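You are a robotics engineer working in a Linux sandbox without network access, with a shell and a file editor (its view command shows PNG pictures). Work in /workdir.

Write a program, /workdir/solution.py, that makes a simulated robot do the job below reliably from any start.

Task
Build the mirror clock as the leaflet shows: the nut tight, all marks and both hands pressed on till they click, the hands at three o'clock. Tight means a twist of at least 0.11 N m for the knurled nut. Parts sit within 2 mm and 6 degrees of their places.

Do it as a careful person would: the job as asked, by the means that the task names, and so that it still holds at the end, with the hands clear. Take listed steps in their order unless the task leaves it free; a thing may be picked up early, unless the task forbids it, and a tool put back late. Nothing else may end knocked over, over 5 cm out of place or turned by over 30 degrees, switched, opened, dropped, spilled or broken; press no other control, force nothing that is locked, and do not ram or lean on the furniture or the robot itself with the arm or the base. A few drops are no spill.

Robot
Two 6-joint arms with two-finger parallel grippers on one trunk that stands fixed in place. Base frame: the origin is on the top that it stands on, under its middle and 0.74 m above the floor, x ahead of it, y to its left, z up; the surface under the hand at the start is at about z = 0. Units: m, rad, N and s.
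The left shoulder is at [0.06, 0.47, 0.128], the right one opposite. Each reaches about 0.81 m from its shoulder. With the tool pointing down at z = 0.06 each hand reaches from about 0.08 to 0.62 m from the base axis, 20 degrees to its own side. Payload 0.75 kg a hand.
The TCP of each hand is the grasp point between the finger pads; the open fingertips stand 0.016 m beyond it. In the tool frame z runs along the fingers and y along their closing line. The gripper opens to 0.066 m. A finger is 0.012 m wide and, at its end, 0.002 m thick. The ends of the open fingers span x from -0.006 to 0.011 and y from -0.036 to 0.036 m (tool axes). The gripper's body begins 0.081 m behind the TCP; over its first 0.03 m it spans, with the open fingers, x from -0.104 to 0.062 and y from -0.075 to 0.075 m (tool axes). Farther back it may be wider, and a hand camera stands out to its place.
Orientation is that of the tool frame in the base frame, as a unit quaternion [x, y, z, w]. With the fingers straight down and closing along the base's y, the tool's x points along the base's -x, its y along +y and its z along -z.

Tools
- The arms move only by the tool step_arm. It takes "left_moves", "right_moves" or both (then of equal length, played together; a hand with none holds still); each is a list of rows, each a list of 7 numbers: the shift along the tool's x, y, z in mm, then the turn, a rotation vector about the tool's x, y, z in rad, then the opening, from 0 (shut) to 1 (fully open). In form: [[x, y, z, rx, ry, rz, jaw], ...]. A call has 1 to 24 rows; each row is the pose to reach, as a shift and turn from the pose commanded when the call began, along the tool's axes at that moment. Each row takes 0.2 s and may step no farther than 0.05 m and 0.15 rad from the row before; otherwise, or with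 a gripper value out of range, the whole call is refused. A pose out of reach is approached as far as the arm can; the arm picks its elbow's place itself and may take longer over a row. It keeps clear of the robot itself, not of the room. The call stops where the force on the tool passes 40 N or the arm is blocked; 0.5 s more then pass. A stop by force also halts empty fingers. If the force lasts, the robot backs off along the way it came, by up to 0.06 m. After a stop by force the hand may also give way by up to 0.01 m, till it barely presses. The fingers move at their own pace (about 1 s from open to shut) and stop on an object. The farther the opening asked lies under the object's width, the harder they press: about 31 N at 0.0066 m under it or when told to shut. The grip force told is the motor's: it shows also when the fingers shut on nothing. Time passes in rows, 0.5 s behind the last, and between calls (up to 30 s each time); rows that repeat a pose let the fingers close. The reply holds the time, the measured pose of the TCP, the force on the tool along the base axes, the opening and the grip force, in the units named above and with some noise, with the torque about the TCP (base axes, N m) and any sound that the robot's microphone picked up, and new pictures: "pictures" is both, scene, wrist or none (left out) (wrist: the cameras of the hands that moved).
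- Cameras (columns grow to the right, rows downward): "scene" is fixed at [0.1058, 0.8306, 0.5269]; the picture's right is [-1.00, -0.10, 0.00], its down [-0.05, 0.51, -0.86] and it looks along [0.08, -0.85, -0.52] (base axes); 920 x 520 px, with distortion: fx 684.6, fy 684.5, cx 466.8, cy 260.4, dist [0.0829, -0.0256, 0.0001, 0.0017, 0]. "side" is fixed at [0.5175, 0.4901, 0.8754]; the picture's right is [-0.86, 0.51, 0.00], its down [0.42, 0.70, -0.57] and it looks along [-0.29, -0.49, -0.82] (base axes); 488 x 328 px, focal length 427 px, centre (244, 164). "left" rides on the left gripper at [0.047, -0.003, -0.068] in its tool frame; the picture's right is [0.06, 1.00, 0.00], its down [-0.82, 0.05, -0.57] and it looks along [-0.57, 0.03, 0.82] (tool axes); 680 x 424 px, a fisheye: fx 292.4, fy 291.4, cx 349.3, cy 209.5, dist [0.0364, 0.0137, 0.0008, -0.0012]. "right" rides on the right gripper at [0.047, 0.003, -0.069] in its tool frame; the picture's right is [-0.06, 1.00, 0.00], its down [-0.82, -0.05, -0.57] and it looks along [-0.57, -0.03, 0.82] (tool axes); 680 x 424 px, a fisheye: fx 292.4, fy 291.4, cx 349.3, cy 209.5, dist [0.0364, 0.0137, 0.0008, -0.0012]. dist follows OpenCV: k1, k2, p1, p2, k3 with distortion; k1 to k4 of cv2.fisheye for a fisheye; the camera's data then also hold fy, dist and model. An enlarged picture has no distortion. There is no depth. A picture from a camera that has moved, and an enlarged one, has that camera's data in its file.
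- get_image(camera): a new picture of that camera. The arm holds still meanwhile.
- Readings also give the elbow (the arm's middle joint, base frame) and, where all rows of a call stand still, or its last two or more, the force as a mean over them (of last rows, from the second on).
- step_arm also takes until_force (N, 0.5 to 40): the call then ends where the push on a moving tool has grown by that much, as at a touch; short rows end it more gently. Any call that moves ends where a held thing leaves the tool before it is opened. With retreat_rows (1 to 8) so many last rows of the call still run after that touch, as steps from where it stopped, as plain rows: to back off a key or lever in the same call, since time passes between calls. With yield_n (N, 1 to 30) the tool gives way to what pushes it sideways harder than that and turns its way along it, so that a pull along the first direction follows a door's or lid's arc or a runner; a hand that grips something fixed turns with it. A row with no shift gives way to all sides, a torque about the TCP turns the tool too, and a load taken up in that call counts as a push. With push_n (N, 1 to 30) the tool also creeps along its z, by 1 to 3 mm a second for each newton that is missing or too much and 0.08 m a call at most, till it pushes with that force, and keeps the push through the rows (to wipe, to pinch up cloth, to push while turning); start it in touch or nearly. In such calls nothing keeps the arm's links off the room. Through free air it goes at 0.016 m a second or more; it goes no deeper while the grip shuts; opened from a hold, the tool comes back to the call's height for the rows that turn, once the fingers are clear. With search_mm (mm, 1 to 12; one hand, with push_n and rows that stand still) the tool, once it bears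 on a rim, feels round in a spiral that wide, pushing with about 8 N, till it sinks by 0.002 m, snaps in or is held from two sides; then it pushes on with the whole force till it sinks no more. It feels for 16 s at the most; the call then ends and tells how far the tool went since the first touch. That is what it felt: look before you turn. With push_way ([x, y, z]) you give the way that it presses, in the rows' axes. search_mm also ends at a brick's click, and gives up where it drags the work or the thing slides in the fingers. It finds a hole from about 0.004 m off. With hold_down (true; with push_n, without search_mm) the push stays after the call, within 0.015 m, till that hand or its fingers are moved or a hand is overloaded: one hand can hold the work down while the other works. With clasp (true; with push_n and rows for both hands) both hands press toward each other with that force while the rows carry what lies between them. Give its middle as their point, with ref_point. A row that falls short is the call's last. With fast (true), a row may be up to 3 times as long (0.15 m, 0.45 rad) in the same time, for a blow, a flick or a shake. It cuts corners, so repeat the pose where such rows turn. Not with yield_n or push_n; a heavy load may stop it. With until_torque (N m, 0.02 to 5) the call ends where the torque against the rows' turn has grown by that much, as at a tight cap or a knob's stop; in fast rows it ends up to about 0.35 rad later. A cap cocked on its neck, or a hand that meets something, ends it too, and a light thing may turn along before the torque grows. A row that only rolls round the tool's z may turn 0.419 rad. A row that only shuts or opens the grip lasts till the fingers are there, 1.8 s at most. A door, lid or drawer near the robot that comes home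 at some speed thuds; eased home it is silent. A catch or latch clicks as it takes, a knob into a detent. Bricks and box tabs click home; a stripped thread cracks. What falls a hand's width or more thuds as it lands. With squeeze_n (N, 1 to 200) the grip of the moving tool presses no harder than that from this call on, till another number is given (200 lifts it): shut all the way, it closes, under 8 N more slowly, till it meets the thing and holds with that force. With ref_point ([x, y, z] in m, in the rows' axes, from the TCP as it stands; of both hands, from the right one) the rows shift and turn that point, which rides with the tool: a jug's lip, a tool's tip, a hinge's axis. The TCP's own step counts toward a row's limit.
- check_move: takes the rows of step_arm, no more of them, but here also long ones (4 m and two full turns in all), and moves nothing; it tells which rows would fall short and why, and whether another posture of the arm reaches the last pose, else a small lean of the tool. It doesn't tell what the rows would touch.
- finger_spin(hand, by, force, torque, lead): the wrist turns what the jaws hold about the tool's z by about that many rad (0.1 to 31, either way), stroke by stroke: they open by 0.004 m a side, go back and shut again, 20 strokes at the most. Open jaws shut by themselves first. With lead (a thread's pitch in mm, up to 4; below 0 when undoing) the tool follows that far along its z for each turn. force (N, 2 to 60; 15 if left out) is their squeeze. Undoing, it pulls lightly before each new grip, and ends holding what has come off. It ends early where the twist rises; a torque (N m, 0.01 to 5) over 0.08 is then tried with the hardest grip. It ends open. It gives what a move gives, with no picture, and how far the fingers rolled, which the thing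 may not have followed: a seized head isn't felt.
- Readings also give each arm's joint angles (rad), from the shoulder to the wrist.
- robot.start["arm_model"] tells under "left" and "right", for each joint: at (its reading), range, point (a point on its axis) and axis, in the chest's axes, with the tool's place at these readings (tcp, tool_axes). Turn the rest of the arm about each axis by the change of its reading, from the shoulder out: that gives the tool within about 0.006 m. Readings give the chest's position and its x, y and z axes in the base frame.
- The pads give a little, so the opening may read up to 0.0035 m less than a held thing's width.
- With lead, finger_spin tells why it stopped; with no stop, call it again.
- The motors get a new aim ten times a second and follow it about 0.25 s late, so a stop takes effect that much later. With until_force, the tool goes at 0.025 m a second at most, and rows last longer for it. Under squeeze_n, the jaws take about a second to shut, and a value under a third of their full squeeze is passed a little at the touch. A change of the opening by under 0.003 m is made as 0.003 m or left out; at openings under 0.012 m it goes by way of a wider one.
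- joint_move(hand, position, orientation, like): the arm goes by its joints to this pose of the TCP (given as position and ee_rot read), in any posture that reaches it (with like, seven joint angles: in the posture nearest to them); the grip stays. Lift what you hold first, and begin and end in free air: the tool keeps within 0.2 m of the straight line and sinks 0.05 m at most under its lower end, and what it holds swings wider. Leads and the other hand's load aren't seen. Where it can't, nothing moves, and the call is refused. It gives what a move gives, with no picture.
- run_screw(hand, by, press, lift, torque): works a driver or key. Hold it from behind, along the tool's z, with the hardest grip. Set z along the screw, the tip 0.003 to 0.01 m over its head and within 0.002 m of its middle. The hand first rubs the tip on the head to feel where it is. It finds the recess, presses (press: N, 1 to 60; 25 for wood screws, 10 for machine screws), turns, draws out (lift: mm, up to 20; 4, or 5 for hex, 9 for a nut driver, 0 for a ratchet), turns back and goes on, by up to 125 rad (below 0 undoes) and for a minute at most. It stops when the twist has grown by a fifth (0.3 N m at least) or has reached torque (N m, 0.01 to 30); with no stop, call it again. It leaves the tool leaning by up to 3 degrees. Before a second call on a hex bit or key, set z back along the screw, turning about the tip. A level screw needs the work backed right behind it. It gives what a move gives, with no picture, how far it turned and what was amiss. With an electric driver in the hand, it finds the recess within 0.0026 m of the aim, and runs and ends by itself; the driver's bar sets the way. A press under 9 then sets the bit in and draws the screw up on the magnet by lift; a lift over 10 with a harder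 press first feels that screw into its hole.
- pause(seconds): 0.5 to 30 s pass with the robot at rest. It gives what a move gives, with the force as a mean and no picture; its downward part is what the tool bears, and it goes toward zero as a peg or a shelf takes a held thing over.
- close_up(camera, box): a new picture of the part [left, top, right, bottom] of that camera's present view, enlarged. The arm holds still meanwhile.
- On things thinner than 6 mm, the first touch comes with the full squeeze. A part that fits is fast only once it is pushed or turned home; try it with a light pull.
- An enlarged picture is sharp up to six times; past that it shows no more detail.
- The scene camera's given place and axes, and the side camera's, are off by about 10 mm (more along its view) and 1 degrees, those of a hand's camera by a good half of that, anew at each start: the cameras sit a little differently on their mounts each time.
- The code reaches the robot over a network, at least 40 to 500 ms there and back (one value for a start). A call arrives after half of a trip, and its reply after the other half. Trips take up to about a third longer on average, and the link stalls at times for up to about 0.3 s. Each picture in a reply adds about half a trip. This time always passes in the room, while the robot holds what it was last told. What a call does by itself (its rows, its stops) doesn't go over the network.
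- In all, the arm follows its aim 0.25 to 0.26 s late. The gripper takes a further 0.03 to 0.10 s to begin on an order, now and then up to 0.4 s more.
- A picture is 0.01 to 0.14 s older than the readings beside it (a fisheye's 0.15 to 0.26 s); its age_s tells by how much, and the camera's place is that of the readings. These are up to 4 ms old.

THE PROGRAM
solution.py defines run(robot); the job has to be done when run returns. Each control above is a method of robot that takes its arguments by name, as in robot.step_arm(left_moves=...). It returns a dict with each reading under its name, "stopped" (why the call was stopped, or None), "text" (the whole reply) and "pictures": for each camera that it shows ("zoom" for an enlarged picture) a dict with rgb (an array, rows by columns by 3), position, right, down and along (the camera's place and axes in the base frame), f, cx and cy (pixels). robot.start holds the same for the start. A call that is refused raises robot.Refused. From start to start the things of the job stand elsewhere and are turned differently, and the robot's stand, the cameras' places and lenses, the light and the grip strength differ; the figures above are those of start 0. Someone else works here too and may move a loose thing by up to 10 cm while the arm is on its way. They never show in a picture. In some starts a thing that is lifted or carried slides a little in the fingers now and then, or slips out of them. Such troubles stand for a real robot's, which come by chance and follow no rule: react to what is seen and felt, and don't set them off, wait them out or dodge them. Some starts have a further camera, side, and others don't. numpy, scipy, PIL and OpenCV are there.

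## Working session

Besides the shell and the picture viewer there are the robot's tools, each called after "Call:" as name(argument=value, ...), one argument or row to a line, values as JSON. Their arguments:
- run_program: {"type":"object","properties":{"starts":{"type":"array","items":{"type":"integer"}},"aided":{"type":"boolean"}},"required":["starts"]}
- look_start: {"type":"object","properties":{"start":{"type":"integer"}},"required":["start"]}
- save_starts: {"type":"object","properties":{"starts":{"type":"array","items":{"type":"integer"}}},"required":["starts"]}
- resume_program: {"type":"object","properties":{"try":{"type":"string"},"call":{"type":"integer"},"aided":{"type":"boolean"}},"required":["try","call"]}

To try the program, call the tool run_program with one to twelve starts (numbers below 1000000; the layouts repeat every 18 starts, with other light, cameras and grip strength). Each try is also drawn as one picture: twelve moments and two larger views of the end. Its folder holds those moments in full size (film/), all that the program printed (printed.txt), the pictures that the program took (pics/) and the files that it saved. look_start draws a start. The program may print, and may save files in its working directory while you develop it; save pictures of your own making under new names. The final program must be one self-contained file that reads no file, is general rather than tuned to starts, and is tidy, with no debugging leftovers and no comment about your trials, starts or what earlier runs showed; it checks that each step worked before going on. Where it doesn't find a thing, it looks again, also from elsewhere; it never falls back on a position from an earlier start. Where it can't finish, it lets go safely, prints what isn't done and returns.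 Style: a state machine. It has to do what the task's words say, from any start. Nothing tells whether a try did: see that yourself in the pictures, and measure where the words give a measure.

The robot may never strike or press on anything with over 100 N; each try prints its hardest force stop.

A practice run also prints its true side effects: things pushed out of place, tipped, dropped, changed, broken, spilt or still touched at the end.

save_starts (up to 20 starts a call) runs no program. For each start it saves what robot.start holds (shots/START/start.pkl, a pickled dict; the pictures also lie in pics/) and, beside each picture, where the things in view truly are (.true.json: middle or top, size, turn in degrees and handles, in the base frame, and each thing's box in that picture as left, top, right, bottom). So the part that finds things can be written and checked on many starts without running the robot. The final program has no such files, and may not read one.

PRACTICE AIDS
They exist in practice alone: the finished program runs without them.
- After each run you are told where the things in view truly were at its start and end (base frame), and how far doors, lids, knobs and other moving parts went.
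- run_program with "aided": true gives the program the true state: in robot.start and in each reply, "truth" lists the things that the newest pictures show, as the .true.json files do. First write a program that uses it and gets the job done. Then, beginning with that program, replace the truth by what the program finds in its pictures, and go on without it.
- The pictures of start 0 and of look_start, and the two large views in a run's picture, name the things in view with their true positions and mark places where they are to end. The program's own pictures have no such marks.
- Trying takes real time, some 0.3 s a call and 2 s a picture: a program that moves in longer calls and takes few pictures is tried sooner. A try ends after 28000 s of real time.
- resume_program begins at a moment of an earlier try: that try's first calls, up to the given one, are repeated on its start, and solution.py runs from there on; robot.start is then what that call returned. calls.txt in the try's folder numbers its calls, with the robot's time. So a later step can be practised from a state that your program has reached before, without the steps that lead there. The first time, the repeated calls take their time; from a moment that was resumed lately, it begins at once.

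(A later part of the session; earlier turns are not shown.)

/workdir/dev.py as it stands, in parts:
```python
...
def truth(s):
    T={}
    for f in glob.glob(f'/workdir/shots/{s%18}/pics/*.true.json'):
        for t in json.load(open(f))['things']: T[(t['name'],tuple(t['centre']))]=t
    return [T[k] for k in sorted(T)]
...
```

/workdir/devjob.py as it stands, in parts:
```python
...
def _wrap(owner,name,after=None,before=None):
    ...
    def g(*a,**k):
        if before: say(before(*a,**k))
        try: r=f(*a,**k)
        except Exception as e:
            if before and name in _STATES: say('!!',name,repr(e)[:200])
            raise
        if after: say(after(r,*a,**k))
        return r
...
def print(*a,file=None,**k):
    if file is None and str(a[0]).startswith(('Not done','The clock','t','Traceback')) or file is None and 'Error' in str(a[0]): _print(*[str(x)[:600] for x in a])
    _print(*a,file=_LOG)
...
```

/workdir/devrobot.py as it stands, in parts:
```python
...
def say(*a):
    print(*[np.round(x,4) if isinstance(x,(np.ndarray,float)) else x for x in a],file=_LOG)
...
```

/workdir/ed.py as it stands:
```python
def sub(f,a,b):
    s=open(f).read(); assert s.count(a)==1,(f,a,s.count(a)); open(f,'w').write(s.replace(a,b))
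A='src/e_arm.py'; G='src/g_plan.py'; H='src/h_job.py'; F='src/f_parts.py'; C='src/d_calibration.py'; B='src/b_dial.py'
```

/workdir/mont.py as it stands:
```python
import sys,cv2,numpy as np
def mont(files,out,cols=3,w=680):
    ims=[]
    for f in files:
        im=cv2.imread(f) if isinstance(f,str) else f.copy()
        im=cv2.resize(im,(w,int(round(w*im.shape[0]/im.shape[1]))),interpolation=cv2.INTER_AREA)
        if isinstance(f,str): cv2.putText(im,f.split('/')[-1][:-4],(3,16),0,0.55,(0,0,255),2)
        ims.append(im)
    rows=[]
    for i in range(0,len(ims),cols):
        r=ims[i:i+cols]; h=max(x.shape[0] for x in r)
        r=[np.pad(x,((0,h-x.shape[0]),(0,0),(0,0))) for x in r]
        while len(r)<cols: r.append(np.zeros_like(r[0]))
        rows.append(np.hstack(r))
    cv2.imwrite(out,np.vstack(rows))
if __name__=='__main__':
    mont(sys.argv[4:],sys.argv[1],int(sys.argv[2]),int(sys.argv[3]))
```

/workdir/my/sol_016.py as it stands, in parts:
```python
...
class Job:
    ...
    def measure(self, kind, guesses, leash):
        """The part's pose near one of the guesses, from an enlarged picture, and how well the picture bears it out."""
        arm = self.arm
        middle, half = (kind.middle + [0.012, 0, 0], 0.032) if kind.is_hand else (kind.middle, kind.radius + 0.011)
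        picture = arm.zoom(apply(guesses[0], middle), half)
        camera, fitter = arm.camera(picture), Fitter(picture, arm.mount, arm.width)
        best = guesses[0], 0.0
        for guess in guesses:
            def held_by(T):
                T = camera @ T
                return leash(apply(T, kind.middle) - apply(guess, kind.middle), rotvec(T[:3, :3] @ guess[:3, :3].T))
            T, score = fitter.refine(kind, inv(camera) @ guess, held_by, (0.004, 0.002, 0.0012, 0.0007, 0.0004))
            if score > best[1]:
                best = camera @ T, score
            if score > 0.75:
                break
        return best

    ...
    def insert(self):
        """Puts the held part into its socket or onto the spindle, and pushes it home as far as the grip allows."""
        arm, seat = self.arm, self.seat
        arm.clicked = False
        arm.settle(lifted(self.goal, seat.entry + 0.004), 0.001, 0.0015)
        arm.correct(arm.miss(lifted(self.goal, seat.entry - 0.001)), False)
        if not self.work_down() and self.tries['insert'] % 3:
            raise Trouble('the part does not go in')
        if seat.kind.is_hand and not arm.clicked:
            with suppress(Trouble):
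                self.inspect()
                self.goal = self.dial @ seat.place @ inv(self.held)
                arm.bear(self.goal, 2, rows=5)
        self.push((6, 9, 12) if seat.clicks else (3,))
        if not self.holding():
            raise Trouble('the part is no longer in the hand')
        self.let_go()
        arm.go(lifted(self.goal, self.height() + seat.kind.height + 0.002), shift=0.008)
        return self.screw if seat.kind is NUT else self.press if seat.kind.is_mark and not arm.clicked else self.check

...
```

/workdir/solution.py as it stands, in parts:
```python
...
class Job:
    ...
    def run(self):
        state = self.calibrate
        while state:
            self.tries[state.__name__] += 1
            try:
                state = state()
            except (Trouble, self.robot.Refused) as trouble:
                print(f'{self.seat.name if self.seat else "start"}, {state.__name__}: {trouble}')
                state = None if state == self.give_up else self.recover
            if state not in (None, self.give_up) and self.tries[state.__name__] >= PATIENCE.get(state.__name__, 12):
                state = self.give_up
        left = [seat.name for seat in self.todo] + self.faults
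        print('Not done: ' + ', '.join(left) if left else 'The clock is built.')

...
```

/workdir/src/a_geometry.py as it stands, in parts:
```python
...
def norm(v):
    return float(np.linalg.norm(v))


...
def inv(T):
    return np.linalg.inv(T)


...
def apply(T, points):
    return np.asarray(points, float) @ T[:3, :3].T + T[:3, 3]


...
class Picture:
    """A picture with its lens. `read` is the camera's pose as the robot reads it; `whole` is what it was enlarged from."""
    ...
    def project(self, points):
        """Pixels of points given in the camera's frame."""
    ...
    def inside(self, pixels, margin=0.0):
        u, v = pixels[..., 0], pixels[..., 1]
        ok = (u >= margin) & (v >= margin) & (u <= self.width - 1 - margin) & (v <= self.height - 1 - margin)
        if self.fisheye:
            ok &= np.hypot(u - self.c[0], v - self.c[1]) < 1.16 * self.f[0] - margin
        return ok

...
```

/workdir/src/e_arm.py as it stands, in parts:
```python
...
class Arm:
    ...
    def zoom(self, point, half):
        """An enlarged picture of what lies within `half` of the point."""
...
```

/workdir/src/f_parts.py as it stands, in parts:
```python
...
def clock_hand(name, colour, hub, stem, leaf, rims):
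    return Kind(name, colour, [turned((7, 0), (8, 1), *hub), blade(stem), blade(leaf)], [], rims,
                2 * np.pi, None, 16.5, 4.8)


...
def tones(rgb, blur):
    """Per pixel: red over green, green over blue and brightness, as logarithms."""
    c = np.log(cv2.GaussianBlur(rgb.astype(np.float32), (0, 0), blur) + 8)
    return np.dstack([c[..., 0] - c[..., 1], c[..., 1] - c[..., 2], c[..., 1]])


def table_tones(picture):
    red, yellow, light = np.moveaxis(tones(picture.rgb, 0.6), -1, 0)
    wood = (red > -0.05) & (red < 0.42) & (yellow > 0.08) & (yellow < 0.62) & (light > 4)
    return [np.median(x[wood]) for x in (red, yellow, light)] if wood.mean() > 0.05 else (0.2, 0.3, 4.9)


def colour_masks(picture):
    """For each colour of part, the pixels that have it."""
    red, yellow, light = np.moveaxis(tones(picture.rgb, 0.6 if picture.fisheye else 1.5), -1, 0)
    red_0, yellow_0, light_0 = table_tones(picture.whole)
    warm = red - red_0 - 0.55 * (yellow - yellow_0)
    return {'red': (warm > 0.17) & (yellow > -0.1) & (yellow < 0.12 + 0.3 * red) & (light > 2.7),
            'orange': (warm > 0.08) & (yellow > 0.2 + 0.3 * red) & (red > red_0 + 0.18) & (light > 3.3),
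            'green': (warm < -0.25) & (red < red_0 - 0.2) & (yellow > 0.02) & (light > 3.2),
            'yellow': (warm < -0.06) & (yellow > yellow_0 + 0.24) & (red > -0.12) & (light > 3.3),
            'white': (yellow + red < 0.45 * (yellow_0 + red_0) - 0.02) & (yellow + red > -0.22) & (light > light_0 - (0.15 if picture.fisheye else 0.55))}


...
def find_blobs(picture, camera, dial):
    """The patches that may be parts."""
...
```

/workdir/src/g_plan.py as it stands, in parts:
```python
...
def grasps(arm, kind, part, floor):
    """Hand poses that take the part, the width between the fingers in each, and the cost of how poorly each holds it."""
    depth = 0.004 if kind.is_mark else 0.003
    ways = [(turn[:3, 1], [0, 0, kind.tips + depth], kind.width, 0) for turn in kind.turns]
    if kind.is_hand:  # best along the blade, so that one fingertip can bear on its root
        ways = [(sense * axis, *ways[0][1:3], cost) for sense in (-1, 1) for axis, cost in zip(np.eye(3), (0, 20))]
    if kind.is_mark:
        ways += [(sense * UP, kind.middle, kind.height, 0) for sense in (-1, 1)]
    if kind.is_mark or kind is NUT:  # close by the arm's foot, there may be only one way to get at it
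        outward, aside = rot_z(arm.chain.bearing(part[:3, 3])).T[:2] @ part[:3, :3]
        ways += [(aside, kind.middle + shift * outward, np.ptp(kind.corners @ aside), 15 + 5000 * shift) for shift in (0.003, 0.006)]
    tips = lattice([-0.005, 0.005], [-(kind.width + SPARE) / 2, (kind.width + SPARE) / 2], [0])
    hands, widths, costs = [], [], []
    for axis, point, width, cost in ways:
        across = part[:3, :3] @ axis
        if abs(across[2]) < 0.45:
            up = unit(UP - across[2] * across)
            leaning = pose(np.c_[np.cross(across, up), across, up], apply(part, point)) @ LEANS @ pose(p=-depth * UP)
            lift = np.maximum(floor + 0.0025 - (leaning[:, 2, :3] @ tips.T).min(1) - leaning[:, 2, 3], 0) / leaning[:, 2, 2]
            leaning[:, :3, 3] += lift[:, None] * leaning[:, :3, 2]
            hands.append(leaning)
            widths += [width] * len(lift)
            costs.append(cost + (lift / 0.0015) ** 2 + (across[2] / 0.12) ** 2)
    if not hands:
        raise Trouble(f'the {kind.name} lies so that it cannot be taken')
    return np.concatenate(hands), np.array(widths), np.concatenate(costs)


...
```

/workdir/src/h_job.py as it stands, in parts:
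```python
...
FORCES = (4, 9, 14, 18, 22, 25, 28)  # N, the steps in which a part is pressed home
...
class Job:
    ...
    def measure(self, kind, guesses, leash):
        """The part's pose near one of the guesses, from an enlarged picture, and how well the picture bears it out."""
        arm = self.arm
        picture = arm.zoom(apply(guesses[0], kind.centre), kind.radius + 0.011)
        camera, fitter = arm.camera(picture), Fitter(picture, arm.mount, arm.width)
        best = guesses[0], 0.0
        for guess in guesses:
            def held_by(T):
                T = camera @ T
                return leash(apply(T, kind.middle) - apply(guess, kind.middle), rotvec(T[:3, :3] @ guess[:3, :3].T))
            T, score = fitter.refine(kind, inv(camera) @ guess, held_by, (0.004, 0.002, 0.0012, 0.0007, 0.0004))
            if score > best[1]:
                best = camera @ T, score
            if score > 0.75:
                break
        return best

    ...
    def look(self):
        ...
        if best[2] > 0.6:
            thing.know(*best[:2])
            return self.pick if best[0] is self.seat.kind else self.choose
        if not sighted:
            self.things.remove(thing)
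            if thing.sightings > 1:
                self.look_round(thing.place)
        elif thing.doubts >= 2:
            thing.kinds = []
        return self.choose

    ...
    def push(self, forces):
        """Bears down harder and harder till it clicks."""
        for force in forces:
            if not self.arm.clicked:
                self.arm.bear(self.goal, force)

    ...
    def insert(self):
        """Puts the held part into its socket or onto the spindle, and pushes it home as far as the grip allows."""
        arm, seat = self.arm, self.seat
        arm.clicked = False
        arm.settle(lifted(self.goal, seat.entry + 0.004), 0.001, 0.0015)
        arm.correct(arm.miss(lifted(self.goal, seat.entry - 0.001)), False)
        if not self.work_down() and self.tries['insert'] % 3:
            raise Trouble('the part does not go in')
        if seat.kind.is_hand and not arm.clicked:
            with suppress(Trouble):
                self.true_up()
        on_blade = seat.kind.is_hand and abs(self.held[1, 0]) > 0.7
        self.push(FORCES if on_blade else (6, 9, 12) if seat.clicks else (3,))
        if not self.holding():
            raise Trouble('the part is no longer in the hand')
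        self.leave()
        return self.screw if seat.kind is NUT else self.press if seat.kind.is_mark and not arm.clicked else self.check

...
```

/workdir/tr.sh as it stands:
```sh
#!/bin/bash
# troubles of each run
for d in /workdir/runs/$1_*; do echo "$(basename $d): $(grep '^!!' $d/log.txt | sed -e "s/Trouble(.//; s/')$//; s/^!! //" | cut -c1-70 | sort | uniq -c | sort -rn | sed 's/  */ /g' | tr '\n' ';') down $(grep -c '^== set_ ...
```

```bash
cd /workdir; cat > t40.py <<'E'
from dev import *
import dev
def load(g):
    d=dict(g['whole']); d['rgb']=cv2.imread(d['file'])[:,:,::-1]; return Picture(d)
rows=[]
for f in sorted(glob.glob('my/glances_*.pkl')):
    run=f[11:-4]; s=int(run.split('start')[1])
    hh=[np.array(t['centre']) for t in truth(s) if t['name']=='hour hand'][0]
    for g in pickle.load(open(f,'rb')):
        if g['state']!='survey' or g['tries']>1 or 'hour hand' in g['done']: continue
        p=load(g); x=apply(inv(g['cam']),hh); u=p.project(x)
        if not p.inside(u,25) or norm(x)>0.45: continue
        c=np.log(cv2.GaussianBlur(p.rgb.astype(np.float32),(0,0),0.6)+8)
        B=c[...,2]; th=B-cv2.morphologyEx(B,cv2.MORPH_OPEN,np.ones((25,25),np.uint8))
        th2=B-np.log(cv2.medianBlur(np.ascontiguousarray(p.rgb[...,2]),41)+8.)
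        r=int(0.03*292/norm(x)); w=np.s_[max(int(u[1])-r,0):int(u[1])+r,max(int(u[0])-r,0):int(u[0])+r]
        if B[w].min()<3.9: continue
        k=B[w]>np.percentile(B[w],96)
        T=tones(p.rgb,0.6)
        print(run,g['n'],'d%.2f'%norm(x),'hand',np.median(T[w][k],0).round(2),'bg',np.median(T[w],(0,1)).round(2),'ref',np.round(table_tones(p),2),'th %.2f %.2f'%(np.median(th[w][k]),np.median(th2[w][k])))
E
python3 t40.py; python3 -c "
from dev import *
for s in range(18): print(s,[(t['centre'],t['yaw'],t['tilt']) for t in truth(s) if t['name']=='hour hand'])"
```

```text
016_start19 45 d0.44 hand [0.05 0.04 4.81] bg [0.05 0.04 4.51] ref [0.15 0.24 5.13] th 0.12 0.07
016_start25 41 d0.35 hand [ 0.   -0.    5.31] bg [0.08 0.08 4.59] ref [0.08 0.14 5.2 ] th 0.82 0.71
016_start27 35 d0.29 hand [0.01 0.02 5.5 ] bg [0.16 0.24 5.02] ref [0.11 0.19 5.18] th 0.76 0.71
017_start19 35 d0.28 hand [0.07 0.04 5.46] bg [0.22 0.28 5.01] ref [0.18 0.25 5.04] th 0.74 0.68
017_start19 45 d0.44 hand [0.05 0.04 4.83] bg [0.05 0.04 4.53] ref [0.15 0.24 5.16] th 0.11 0.05
017_start23 35 d0.31 hand [0.01 0.07 5.4 ] bg [0.16 0.3  4.9 ] ref [0.1  0.24 5.13] th 0.74 0.69
017_start23 41 d0.35 hand [0.01 0.06 4.51] bg [0.02 0.06 4.37] ref [0.1  0.22 5.19] th 0.15 0.10
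017_start29 42 d0.43 hand [0.01 0.01 4.66] bg [0.01 0.02 4.58] ref [0.08 0.18 5.25] th 0.10 0.07
017_start29 46 d0.39 hand [0.03 0.01 4.66] bg [0.03 0.02 4.5 ] ref [0.13 0.22 5.07] th 0.21 0.15
017_start31 42 d0.43 hand [-0.03  0.04  4.65] bg [-0.03  0.05  4.5 ] ref [0.07 0.22 5.34] th 0.17 0.11
018_start22 36 d0.37 hand [0.03 0.07 5.34] bg [0.17 0.29 4.85] ref [0.12 0.22 4.95] th 0.77 0.71
018_start22 42 d0.38 hand [0.03 0.07 5.33] bg [0.18 0.29 4.87] ref [0.11 0.22 5.11] th 0.76 0.68
018_start22 45 d0.38 hand [0.03 0.07 5.37] bg [0.18 0.29 4.9 ] ref [0.11 0.22 5.12] th 0.75 0.69
018_start23 41 d0.34 hand [0.01 0.06 5.42] bg [0.16 0.3  4.95] ref [0.1  0.23 5.26] th 0.72 0.70
018_start23 44 d0.35 hand [0.01 0.07 5.4 ] bg [0.16 0.3  4.94] ref [0.1  0.23 5.27] th 0.74 0.69
018_start24 35 d0.36 hand [0.02 0.08 5.44] bg [0.16 0.32 5.02] ref [0.1  0.24 5.06] th 0.72 0.67
018_start24 44 d0.39 hand [0.02 0.09 5.47] bg [0.16 0.32 5.01] ref [0.1  0.25 5.22] th 0.75 0.68
018_start25 35 d0.31 hand [-0.01 -0.01  5.52] bg [0.14 0.2  5.06] ref [0.09 0.15 5.14] th 0.69 0.67
018_start25 44 d0.34 hand [ 0.   -0.    5.29] bg [0.15 0.2  4.84] ref [0.08 0.14 5.2 ] th 0.76 0.68
018_start27 41 d0.32 hand [0.01 0.03 5.37] bg [0.16 0.24 4.88] ref [0.1  0.17 5.18] th 0.73 0.68
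018_start27 44 d0.33 hand [0.01 0.02 5.46] bg [0.16 0.24 4.99] ref [0.1  0.18 5.22] th 0.73 0.70
018_start29 39 d0.33 hand [0.01 0.04 5.44] bg [0.15 0.26 4.93] ref [0.1  0.21 5.28] th 0.79 0.73
018_start29 45 d0.41 hand [0.01 0.04 5.48] bg [0.15 0.26 5.03] ref [0.09 0.21 5.3 ] th 0.72 0.67
018_start29 52 d0.43 hand [0.03 0.05 5.4 ] bg [0.18 0.27 4.95] ref [0.12 0.23 5.  ] th 0.72 0.67
018_start31 36 d0.38 hand [0.   0.02 5.57] bg [0.16 0.33 5.23] ref [0.08 0.23 5.24] th 0.75 0.64
018_start31 45 d0.43 hand [0.   0.04 5.56] bg [0.17 0.33 5.17] ref [0.08 0.24 5.32] th 0.82 0.69
018_start32 41 d0.33 hand [0.03 0.03 5.35] bg [0.19 0.24 4.81] ref [0.12 0.18 5.16] th 0.78 0.73
018_start32 44 d0.33 hand [0.03 0.03 5.34] bg [0.18 0.24 4.84] ref [0.12 0.19 5.12] th 0.77 0.71
018_start34 35 d0.34 hand [0.06 0.08 5.41] bg [0.21 0.31 4.95] ref [0.15 0.23 5.02] th 0.75 0.70
018_start34 38 d0.30 hand [0.08 0.09 5.24] bg [0.24 0.31 4.68] ref [0.16 0.25 5.09] th 0.79 0.71
018_start34 44 d0.34 hand [0.07 0.09 5.32] bg [0.22 0.31 4.85] ref [0.16 0.24 5.08] th 0.74 0.69
0 [([0.372, 0.149, 0.013], 147.0, 0)]
1 [([0.293, 0.155, 0.013], -135.0, 0)]
2 [([0.297, 0.193, 0.013], -65.0, 0)]
3 [([0.299, 0.163, 0.013], 106.0, 0)]
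4 [([0.404, 0.152, 0.013], 29.0, 0)]
5 [([0.385, 0.239, 0.013], 89.0, 0)]
6 [([0.378, 0.136, 0.013], 6.0, 0)]
7 [([0.3, 0.18, 0.013], -41.0, 0)]
8 [([0.335, 0.225, 0.013], -1.0, 0)]
9 [([0.344, 0.229, 0.013], 157.0, 0)]
10 [([0.261, 0.162, 0.013], 87.0, 0)]
11 [([0.325, 0.081, 0.013], 117.0, 0)]
12 [([0.292, 0.159, 0.013], 175.0, 0)]
13 [([0.41, 0.12, 0.013], -42.0, 0)]
14 [([0.358, 0.241, 0.013], 70.0, 0)]
15 [([0.308, 0.191, 0.013], 70.0, 0)]
16 [([0.328, 0.198, 0.013], 99.0, 0)]
17 [([0.351, 0.195, 0.013], 22.0, 0)]
```

```bash
cd /workdir; cat > t41.py <<'E'
from dev import *
import dev
def load(g):
    d=dict(g['whole']); d['rgb']=cv2.imread(d['file'])[:,:,::-1]; return Picture(d)
def variant(name):
    def cm(picture):
        red, yellow, light = np.moveaxis(tones(picture.rgb, 0.6), -1, 0)
        red_0, yellow_0, light_0 = table_tones(picture.whole)
        s=yellow+red; s0=yellow_0+red_0; B=light-yellow
        if name=='old': m=(s < 0.45 * s0 - 0.02) & (s > -0.22) & (light > light_0 - 0.15)
        if name=='add': m=(s < s0-0.13) & (s > s0-0.5) & (light > light_0 - 0.15)&(red>red_0-0.25)
        if name=='add2': m=(s < s0-0.10) & (s > s0-0.5) & (light > light_0 - 0.3)&(red>red_0-0.25)
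        if name.startswith('th'):
            th=B-cv2.morphologyEx(B,cv2.MORPH_OPEN,np.ones((41,41),np.uint8))
            m=(s < s0-float(name[2:])) & (s > s0-0.5) & (light > light_0 - 0.4)&(red>red_0-0.25)&(th>0.25)
        return {'white':m}
    return cm
D=[]
for f in sorted(glob.glob('my/glances_*.pkl')):
    run=f[11:-4]; s=int(run.split('start')[1])
    hh=[np.array(t['centre']) for t in truth(s) if t['name']=='hour hand'][0]
    for g in pickle.load(open(f,'rb')):
        if g['state']!='survey' or 'hour hand' in g['done'] or (g['tries']>1 and run!='018_start34'): continue
        D.append((run,hh,g,load(g)))
for name in('old','add','add2','th0.1','th0.06'):
    dev.colour_masks=variant(name); hit=Counter(); fp=[]
    for run,hh,g,p in D:
        hit[run]+=0
        for b in find_blobs(p,g['cam'],g['dial']):
            ahead,aside,_=b.place-g['dial'][:3,3]
            if not(b.uncut and b.distance<0.48 and norm(b.place[:2])>0.12 and ahead<(0.205 if abs(aside)<0.23 else 0.25) and b.place[0]>-0.1): continue
            if norm(b.place-hh)<0.025: hit[run]+=1
            else: fp.append((run,g['n'],(b.place*1000).round().astype(int).tolist()))
    print(name,sum(hit.values()),list(hit.values()),len(fp),fp[:12])
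E
python3 t41.py
```

```text
old 30 [0, 1, 0, 1, 2, 1, 1, 1, 0, 1, 0, 0, 1, 1, 2, 0, 1, 5, 3, 4, 3, 1, 1, 0] 0 []
add 58 [0, 2, 1, 1, 2, 1, 2, 1, 0, 2, 0, 0, 1, 1, 4, 2, 3, 4, 3, 4, 4, 4, 2, 14] 2 [('018_start29', 52, [556, -354, 14]), ('018_start32', 57, [156, -126, 14])]
add2 66 [0, 2, 1, 1, 2, 1, 2, 1, 0, 2, 0, 0, 1, 1, 4, 2, 4, 5, 4, 4, 4, 4, 2, 19] 0 []
th0.1 66 [0, 2, 1, 1, 2, 1, 2, 1, 0, 2, 0, 0, 1, 1, 4, 2, 4, 5, 4, 4, 4, 4, 2, 19] 0 []
th0.06 66 [0, 2, 1, 1, 2, 1, 2, 1, 0, 2, 0, 0, 1, 1, 4, 2, 4, 5, 4, 4, 4, 4, 2, 19] 2 [('018_start22', 36, [-86, -130, 14]), ('018_start29', 58, [156, -154, 14])]
```

```bash
cd /workdir; grep -l 'no longer in the hand' runs/*/log.txt; grep -h -i 'left the tool\|leaves the\|slip\|thud\|fell\b' runs/01[3-8]*/log.txt | cut -c1-220 | head -20; ./tr.sh 016; ./tr.sh 017; cat tlook.py | head -60
```

```text
runs/013_start25/log.txt
  [416 step_ r t636 w1829 n3]  [ 385.9 -367.1   47.1] F [1.8, -0.1, -0.1] w 0.0 19.9 stopped in row 3 (right hand): the held thing left the tool; the comma 
!! pick Trouble('the right arm was stopped (stopped in row 3 (right hand): the held thing left the tool; the commanded pose is now the measured one)')
  [527 step_ l t614 w2040 n2]  [263.5  -9.8  69.2] F [-2.4, 3.2, -0.6] w 0.0069 32.2 stopped in row 1 (left hand): the held thing left the tool; the comman 
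!! insert Trouble('the left arm was stopped (stopped in row 1 (left hand): the held thing left the tool; the commanded pose is now the measured one)')
rosette, insert: the left arm was stopped (stopped in row 1 (left hand): the held thing left the tool; the commanded pose is now the measured one)
016_start18:  down 2 surv 1 short 0 cal max 2.5 v
016_start19:  down 0 surv 1 short 0 cal max 3.9 v
016_start20:  1 insert the left arm was stopped (stopped in row 1 (left hand): the hel; down 2 surv 1 short 0 cal max 2.8 v
016_start23:  7 carry the dial is not in sight; down 3 surv 1 short 0 cal max 3.8 v
016_start24:  1 pick the fingers did not close on the part; down 0 surv 1 short 0 cal max 3.2 v
016_start25:  down 0 surv 1 short 0 cal max 1.9 v
016_start26:  1 carry the dial is not in sight; down 2 surv 1 short 0 cal max 3.2 v
016_start27:  down 0 surv 1 short 0 cal max 1.6 v
016_start29:  11 recover the right arm was stopped (out of reach); 1 recover the right arm did not get there; 1 pick the part is out of reach; 1 look the right arm was stopped (out of reach); 1 give_up the right arm was stopped (out of reach); down 5 surv 1 short 15 cal max 3.5 v
016_start31:  12 calibrate the views of the dial are too few or do not agree; down 0 surv 0 short 0 cal max 18.6 
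016_start32:  1 carry the right arm was stopped (out of reach); down 1 surv 1 short 2 cal max 2.5 v
016_start34:  1 insert the part does not go in; down 2 surv 1 short 0 cal max 2.4 v
017_start19:  down 0 surv 1 short 0 cal max 4.0 v
017_start23:  down 0 surv 6 short 0 cal max 4.2 v
017_start24:  down 0 surv 4 short 0 cal max 3.7 v
017_start26:  down 0 surv 6 short 0 cal max 2.9 v
017_start29:  down 1 surv 2 short 0 cal max 3.7 v
017_start31:  down 0 surv 2 short 0 cal max 3.7 v
017_start32:  down 0 surv 6 short 0 cal max 1.7 v
017_start34:  1 insert the part does not go in; down 0 surv 1 short 0 cal max 2.6 v
import sys,glob,pickle,time,cv2,numpy as np
exec(''.join(open(f).read() for f in sorted(glob.glob('/workdir/src/[a-y]_*.py'))))
BY={k.name:k for k in KINDS}
def pic(d,whole=None): return Picture(dict(d,rgb=cv2.imread(d['file'])[:,:,::-1]),whole)
def P(T): return None if T is None else f"{np.round(T[:3,3]*1000).astype(int).tolist()} t{np.degrees(tilt_of(T)):.0f}"
for run in sys.argv[1:]:
    L=pickle.load(open(f'my/looks_{run}.pkl','rb')); same=0
    for l in L[:45]:
        w=pic(l['whole']); z=pic(l['zoom'],w); dial=l['dial']
        def at(bl): return sorted((b for b in bl if b.uncut and b.colour==l['colour'] and norm(b.place-l['place'])<0.03),key=lambda b:norm(b.place-l['place']))[:1]
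        bz,bw=at(find_blobs(z,l['cam'],dial)),at(find_blobs(w,l['camw'],dial))
        clues=[('z',b) for b in bz]+[('w',b) for b in bw]
        if l['pose'] is not None:
            class T_: pass
            t=T_(); k=BY[l['kinds'][0]]; t.kinds=[k]; t.place=apply(l['pose'],k.centre); t.outline=apply(l['pose'],k.corners); clues.append(('t',t))
        f=Fitter(z,l['mount'],l['width']); res=[]
        for tag,b in clues:
            ond=norm((b.place-dial[:3,3])[:2])<DIAL_RADIUS and b.place[2]>0.025
            r=recognise(f,l['cam'],b,dial[2,3]-np.array([0,.005]) if ond else np.array([MAT_Z,0])); res.append((tag,r))
            if r[2]>0.6 and tag!='z': break
        o=l['old']
        ok=o and o[0] and all(r[0] and r[0].name==o[0] and r[2]>o[2]-0.08 and norm(apply(r[1],r[0].middle)-apply(o[1],r[0].middle))<0.002 and r[1][:3,2]@o[1][:3,2]>0.98 for _,r in res) and len(res)>=2
        if ok: same+=1
        else: print(run[-2:],l['n'],l['colour'],np.round(l['place']*1000).astype(int),'old',o and (o[0],round(o[2],2),P(o[1])),'|',[(t,r[0] and r[0].name,round(r[2],2),P(r[1])) for t,r in res],flush=True)
    print(run,'same',same,'of',len(L[:45]),flush=True)
```

```bash
cd /workdir; cat > v_tmp.py <<'E'
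from ed import *
sub(F,"""            'white': (yellow + red < 0.45 * (yellow_0 + red_0) - 0.02) & (yellow + red > -0.22) & (light > light_0 - (0.15 if picture.fisheye else 0.55))}""",
"""            'white': (pale > 0.1) & (pale < 0.5) & (red > red_0 - 0.25) & (light > light_0 - (0.3 if picture.fisheye else 0.55))}""")
sub(F,"""    warm = red - red_0 - 0.55 * (yellow - yellow_0)
""","""    warm, pale = red - red_0 - 0.55 * (yellow - yellow_0), red_0 + yellow_0 - red - yellow
""")
sub(F,"None, 16.5, 4.8)","None, 16.5, 3.5)")
sub(G,"""    if kind.is_hand:  # best along the blade, so that one fingertip can bear on its root
        ways = [(sense * axis, *ways[0][1:3], cost) for sense in (-1, 1) for axis, cost in zip(np.eye(3), (0, 20))]
""","""    if kind.is_hand:
        ways.append((-ways[0][0], *ways[0][1:]))
""")
sub(H,"""        picture = arm.zoom(apply(guesses[0], kind.centre), kind.radius + 0.011)
""","""        middle, half = (kind.middle + [0.012, 0, 0], 0.032) if kind.is_hand else (kind.middle, kind.radius + 0.011)
        picture = arm.zoom(apply(guesses[0], middle), half)
""")
sub(H,"""        on_blade = seat.kind.is_hand and abs(self.held[1, 0]) > 0.7
        self.push(FORCES if on_blade else (6, 9, 12) if seat.clicks else (3,))
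""","""        self.push((6, 9, 12) if seat.clicks else (3,))
""")
sub(H,"""            thing.kinds = []
""","""            thing.kinds, thing.pose = [], None
""")
E
python3 v_tmp.py; ls my/looks_*; time python3 tlook.py $(ls my/looks_* | sed 's/my.looks_//; s/.pkl//' | head -0); cat thand.py
```

```text
my/looks_013_start18.pkl
my/looks_013_start19.pkl
my/looks_013_start20.pkl
my/looks_013_start21.pkl
my/looks_013_start22.pkl
my/looks_013_start23.pkl
my/looks_013_start25.pkl
my/looks_013_start26.pkl
my/looks_013_start29.pkl
my/looks_013_start31.pkl
my/looks_013_start32.pkl
my/looks_013_start34.pkl
my/looks_015_start0.pkl
my/looks_015_start4.pkl
my/looks_015_start5.pkl
my/looks_015_start7.pkl
my/looks_016_start18.pkl
my/looks_016_start19.pkl
my/looks_016_start20.pkl
my/looks_016_start23.pkl
my/looks_016_start24.pkl
my/looks_016_start25.pkl
my/looks_016_start26.pkl
my/looks_016_start27.pkl
my/looks_016_start29.pkl
my/looks_016_start32.pkl
my/looks_016_start34.pkl
import sys,glob,pickle,time,cv2,numpy as np
exec(''.join(open(f).read() for f in sorted(glob.glob('/workdir/src/[a-y]_*.py'))))
def pic(d,whole=None): return Picture(dict(d,rgb=cv2.imread(d['file'])[:,:,::-1]),whole)
def P(T): return None if T is None else f"z{T[2,3]*1000:.0f}t{np.degrees(tilt_of(T)):.0f}"
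for fn in sorted(glob.glob('my/looks_*.pkl'))[int(sys.argv[1])::2]:
    for l in pickle.load(open(fn,'rb')):
        if not any('hand' in k for k in l['kinds']): continue
        w=pic(l['whole']); z=pic(l['zoom'],w); dial=l['dial']
        def at(bl): return sorted((b for b in bl if b.uncut and b.colour==l['colour'] and norm(b.place-l['place'])<0.03),key=lambda b:norm(b.place-l['place']))[:1]
        clues=[('z',b) for b in at(find_blobs(z,l['cam'],dial))]+[('w',b) for b in at(find_blobs(w,l['camw'],dial))]
        f=Fitter(z,l['mount'],l['width']); res=[]; t=time.time()
        for tag,b in clues:
            ond=norm((b.place-dial[:3,3])[:2])<DIAL_RADIUS and b.place[2]>0.025
            r=recognise(f,l['cam'],b,dial[2,3]-np.array([0,.005]) if ond else np.array([MAT_Z,0])); res.append(f"{tag} {r[2]:.2f} {P(r[1])}")
        o=l['old']
        if res or o: print(fn[9:-4].replace('_start','/'),l['n'],l['colour'][0],'old',o and f"{o[2]:.2f} {P(o[1])}",'|',*res,flush=True)
real	0m0.413s
user	0m0.563s
sys	0m0.040s
```

```bash
cd /workdir; sed -i "s/if not any('hand' in k for k in l\['kinds'\]): continue/if l['colour']!='white': continue/" thand.py; (python3 thand.py 0 > my/o1.txt & python3 thand.py 1 > my/o2.txt; wait); cat my/o1.txt my/o2.txt | sort
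```

```text
016/18 693 w old 0.87 z10t0 | z 0.87 z10t0 w 0.87 z10t0
016/19 691 w old 0.42 z11t17 | z 0.91 z9t0 w 0.91 z9t0
016/19 695 w old 0.41 z5t10 | z 0.88 z9t0
016/19 700 w old 0.54 z2t0 | z 0.92 z9t0 w 0.92 z9t0
016/19 705 w old 0.43 z1t0 | z 0.62 z8t4 w 0.62 z8t4
016/19 710 w old 0.91 z9t0 | z 0.91 z9t0 w 0.91 z9t0
016/24 759 w old 0.87 z9t0 | z 0.87 z9t0 w 0.87 z9t0
016/25 675 w old 0.94 z10t0 | z 0.94 z10t0 w 0.94 z10t0
016/26 672 w old 0.91 z9t0 | z 0.91 z9t0 w 0.91 z9t0
016/27 625 w old 0.90 z9t0 | z 0.90 z9t0 w 0.90 z9t0
016/29 868 w old 0.88 z10t0 | z 0.88 z10t0 w 0.88 z10t0
016/29 897 w old None | z 0.86 z38t0
016/29 901 w old None | z 0.78 z37t0
016/29 911 w old None | z 0.88 z38t0
016/29 915 w old None | z 0.77 z37t0
016/29 925 w old None | z 0.89 z38t0
016/29 929 w old None | z 0.78 z37t0
016/29 939 w old None | z 0.87 z38t0
016/29 943 w old None | z 0.77 z37t0
016/29 953 w old None | z 0.87 z38t0
016/29 957 w old None | z 0.78 z37t0
016/32 687 w old 0.91 z10t0 | z 0.91 z10t0 w 0.91 z10t0
016/34 746 w old 0.90 z8t0 | z 0.90 z8t0 w 0.90 z8t0
```

```bash
cd /workdir; cat devrobot.py bx.sh o_all.py; cat src/a_geometry.py | head -80
```

```text
# ---- development wrapper (not part of the final program)
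import pickle as _pk, time as _tm, traceback as _tb
np.set_printoptions(precision=4,suppress=True,linewidth=200)
_LOG=open('log.txt','w',buffering=1)
_W0=_tm.time()
def say(*a):
    print(*[np.round(x,4) if isinstance(x,(np.ndarray,float)) else x for x in a],file=_LOG)
LIMIT=1700
def mm(x): return np.round(np.asarray(x)*1000,1)
class Recorder:
    def __init__(s,robot):
        s._r=robot; s.start=robot.start; s.Refused=robot.Refused; s._f=open('calls.pkl','wb'); s.n=0; s.npic=0; s.truth=robot.start.get('truth'); s.t=0
        _pk.dump(('start',{},s._strip(robot.start)),s._f)
    def _strip(s,r):
        r=dict(r); r['pictures']={k:{a:b for a,b in v.items() if a!='rgb'} for k,v in r.get('pictures',{}).items()}
        return r
    def __getattr__(s,name):
        def call(**kw):
            s.n+=1
            if s.t>LIMIT: raise RuntimeError('dev time limit')
            r=getattr(s._r,name)(**kw)
            s.last=r; s.npic+=len(r.get('pictures',{}))
            if r.get('truth'): s.truth=r['truth']
            _pk.dump((name,kw,s._strip(r)),s._f); s._f.flush()
            side=kw.get('hand') or ('left' if 'left_moves' in kw else 'right' if 'right_moves' in kw else None)
            if side and 'time_s' in r:
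                s.t=r['time_s']
                extra=[l for l in r['text'].split('\n') if l and not l.startswith(('left_','right_','chest','time_s')) and 'joints allow' not in l and not l.startswith(('stops so far','stopped'))]
                opts={k:v for k,v in kw.items() if not k.endswith('_moves') and k not in('hand','pictures','position','orientation')}
                say(f"  [{s.n} {name[:5]} {side[0]} t{r['time_s']:.0f} w{_tm.time()-_W0:.0f} n{len(kw.get(side+'_moves',[]))}"+(f" pic{s.npic}" if r.get('pictures') else '')+']',opts or '',mm(r[side+'_position']),'F',r[side+'_ft_force'],'w',r[side+'_width'],r[side+'_gripper_force'],(r['stopped'] or '')[:70],extra or '')
            elif r.get('pictures'): say(f"  [{s.n} {name} pic{s.npic}]")
            return r
        return call
def guarded(f):
    def run(robot):
        try: f(Recorder(robot))
        except Exception: say(_tb.format_exc()); print(_tb.format_exc()[-600:])
    return run
#!/bin/bash
# experiment build: library + dev wrapper + given files
cd /workdir; cat src/[a-y]_*.py devrobot.py "$@" > solution.py; python3 -m py_compile solution.py
ONLY=None
import re
from collections import Counter
from contextlib import suppress

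import cv2
import numpy as np
from scipy.ndimage import gaussian_filter
from scipy.spatial.transform import Rotation

# ---------------------------------------------------------------- geometry

UP = np.array([0.0, 0.0, 1.0])
DOWN = np.diag([-1.0, 1.0, -1.0])
SMALL = np.repeat([0.001, 0.01], 3)  # a twist's natural units


def rot(vector):
    return cv2.Rodrigues(np.asarray(vector, float).reshape(3, 1))[0]


def rotvec(matrix):
    return Rotation.from_matrix(matrix).as_rotvec()


def rot_x(a):
    return rot([a, 0, 0])


def rot_y(a):
    return rot([0, a, 0])


def rot_z(a):
    return rot([0, 0, a])


def norm(v):
    return float(np.linalg.norm(v))


def unit(v):
    v = np.asarray(v, float)
    return v / np.maximum(np.linalg.norm(v, axis=-1, keepdims=True), 1e-12)


def wrap(angle, period=2 * np.pi):
    return (angle + period / 2) % period - period / 2


def pose(R=np.eye(3), p=(0, 0, 0)):
    T = np.eye(4)
    T[:3, :3], T[:3, 3] = R, p
    return T


def inv(T):
    return np.linalg.inv(T)


def lifted(T, height):
    return pose(p=height * UP) @ T


def near(a, b, distance, angle):
    return norm(a[:3, 3] - b[:3, 3]) < distance and norm(rotvec(a[:3, :3].T @ b[:3, :3])) < angle


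def apply(T, points):
    return np.asarray(points, float) @ T[:3, :3].T + T[:3, 3]


def twist(x):
    """The pose made of a shift x[:3] and a rotation vector x[3:]."""
    return pose(rot(x[3:6]), x[:3])


def untwist(T):
    return np.r_[T[:3, 3], rotvec(T[:3, :3])]
```

```bash
cd /workdir; cat > v_tmp.py <<'E'
from ed import *
sub(H,"""            except (Trouble, self.robot.Refused) as trouble:
""","""            except Exception as trouble:
""")
E
python3 v_tmp.py; python3 - <<'E'
s=open('/workdir/devrobot.py').read()
s=s.replace("LIMIT=1700","LIMIT=1700\nclass Limit(BaseException): pass").replace("raise RuntimeError('dev time limit')","raise Limit('dev time limit')").replace("except Exception: say(_tb","except (Exception,Limit): say(_tb")
open('/workdir/devrobot.py','w').write(s)
s=open('/workdir/devjob.py').read()
s=s.replace("say('!!',name,repr(e)[:200])\n","say('!!',name,repr(e)[:200])\n            if name in _STATES and not isinstance(e,Trouble): say(_tb.format_exc())\n")
open('/workdir/devjob.py','w').write(s)
E
./bx.sh devjob.py o_all.py; cp solution.py my/sol_019.py
```

```text
(no output)
```

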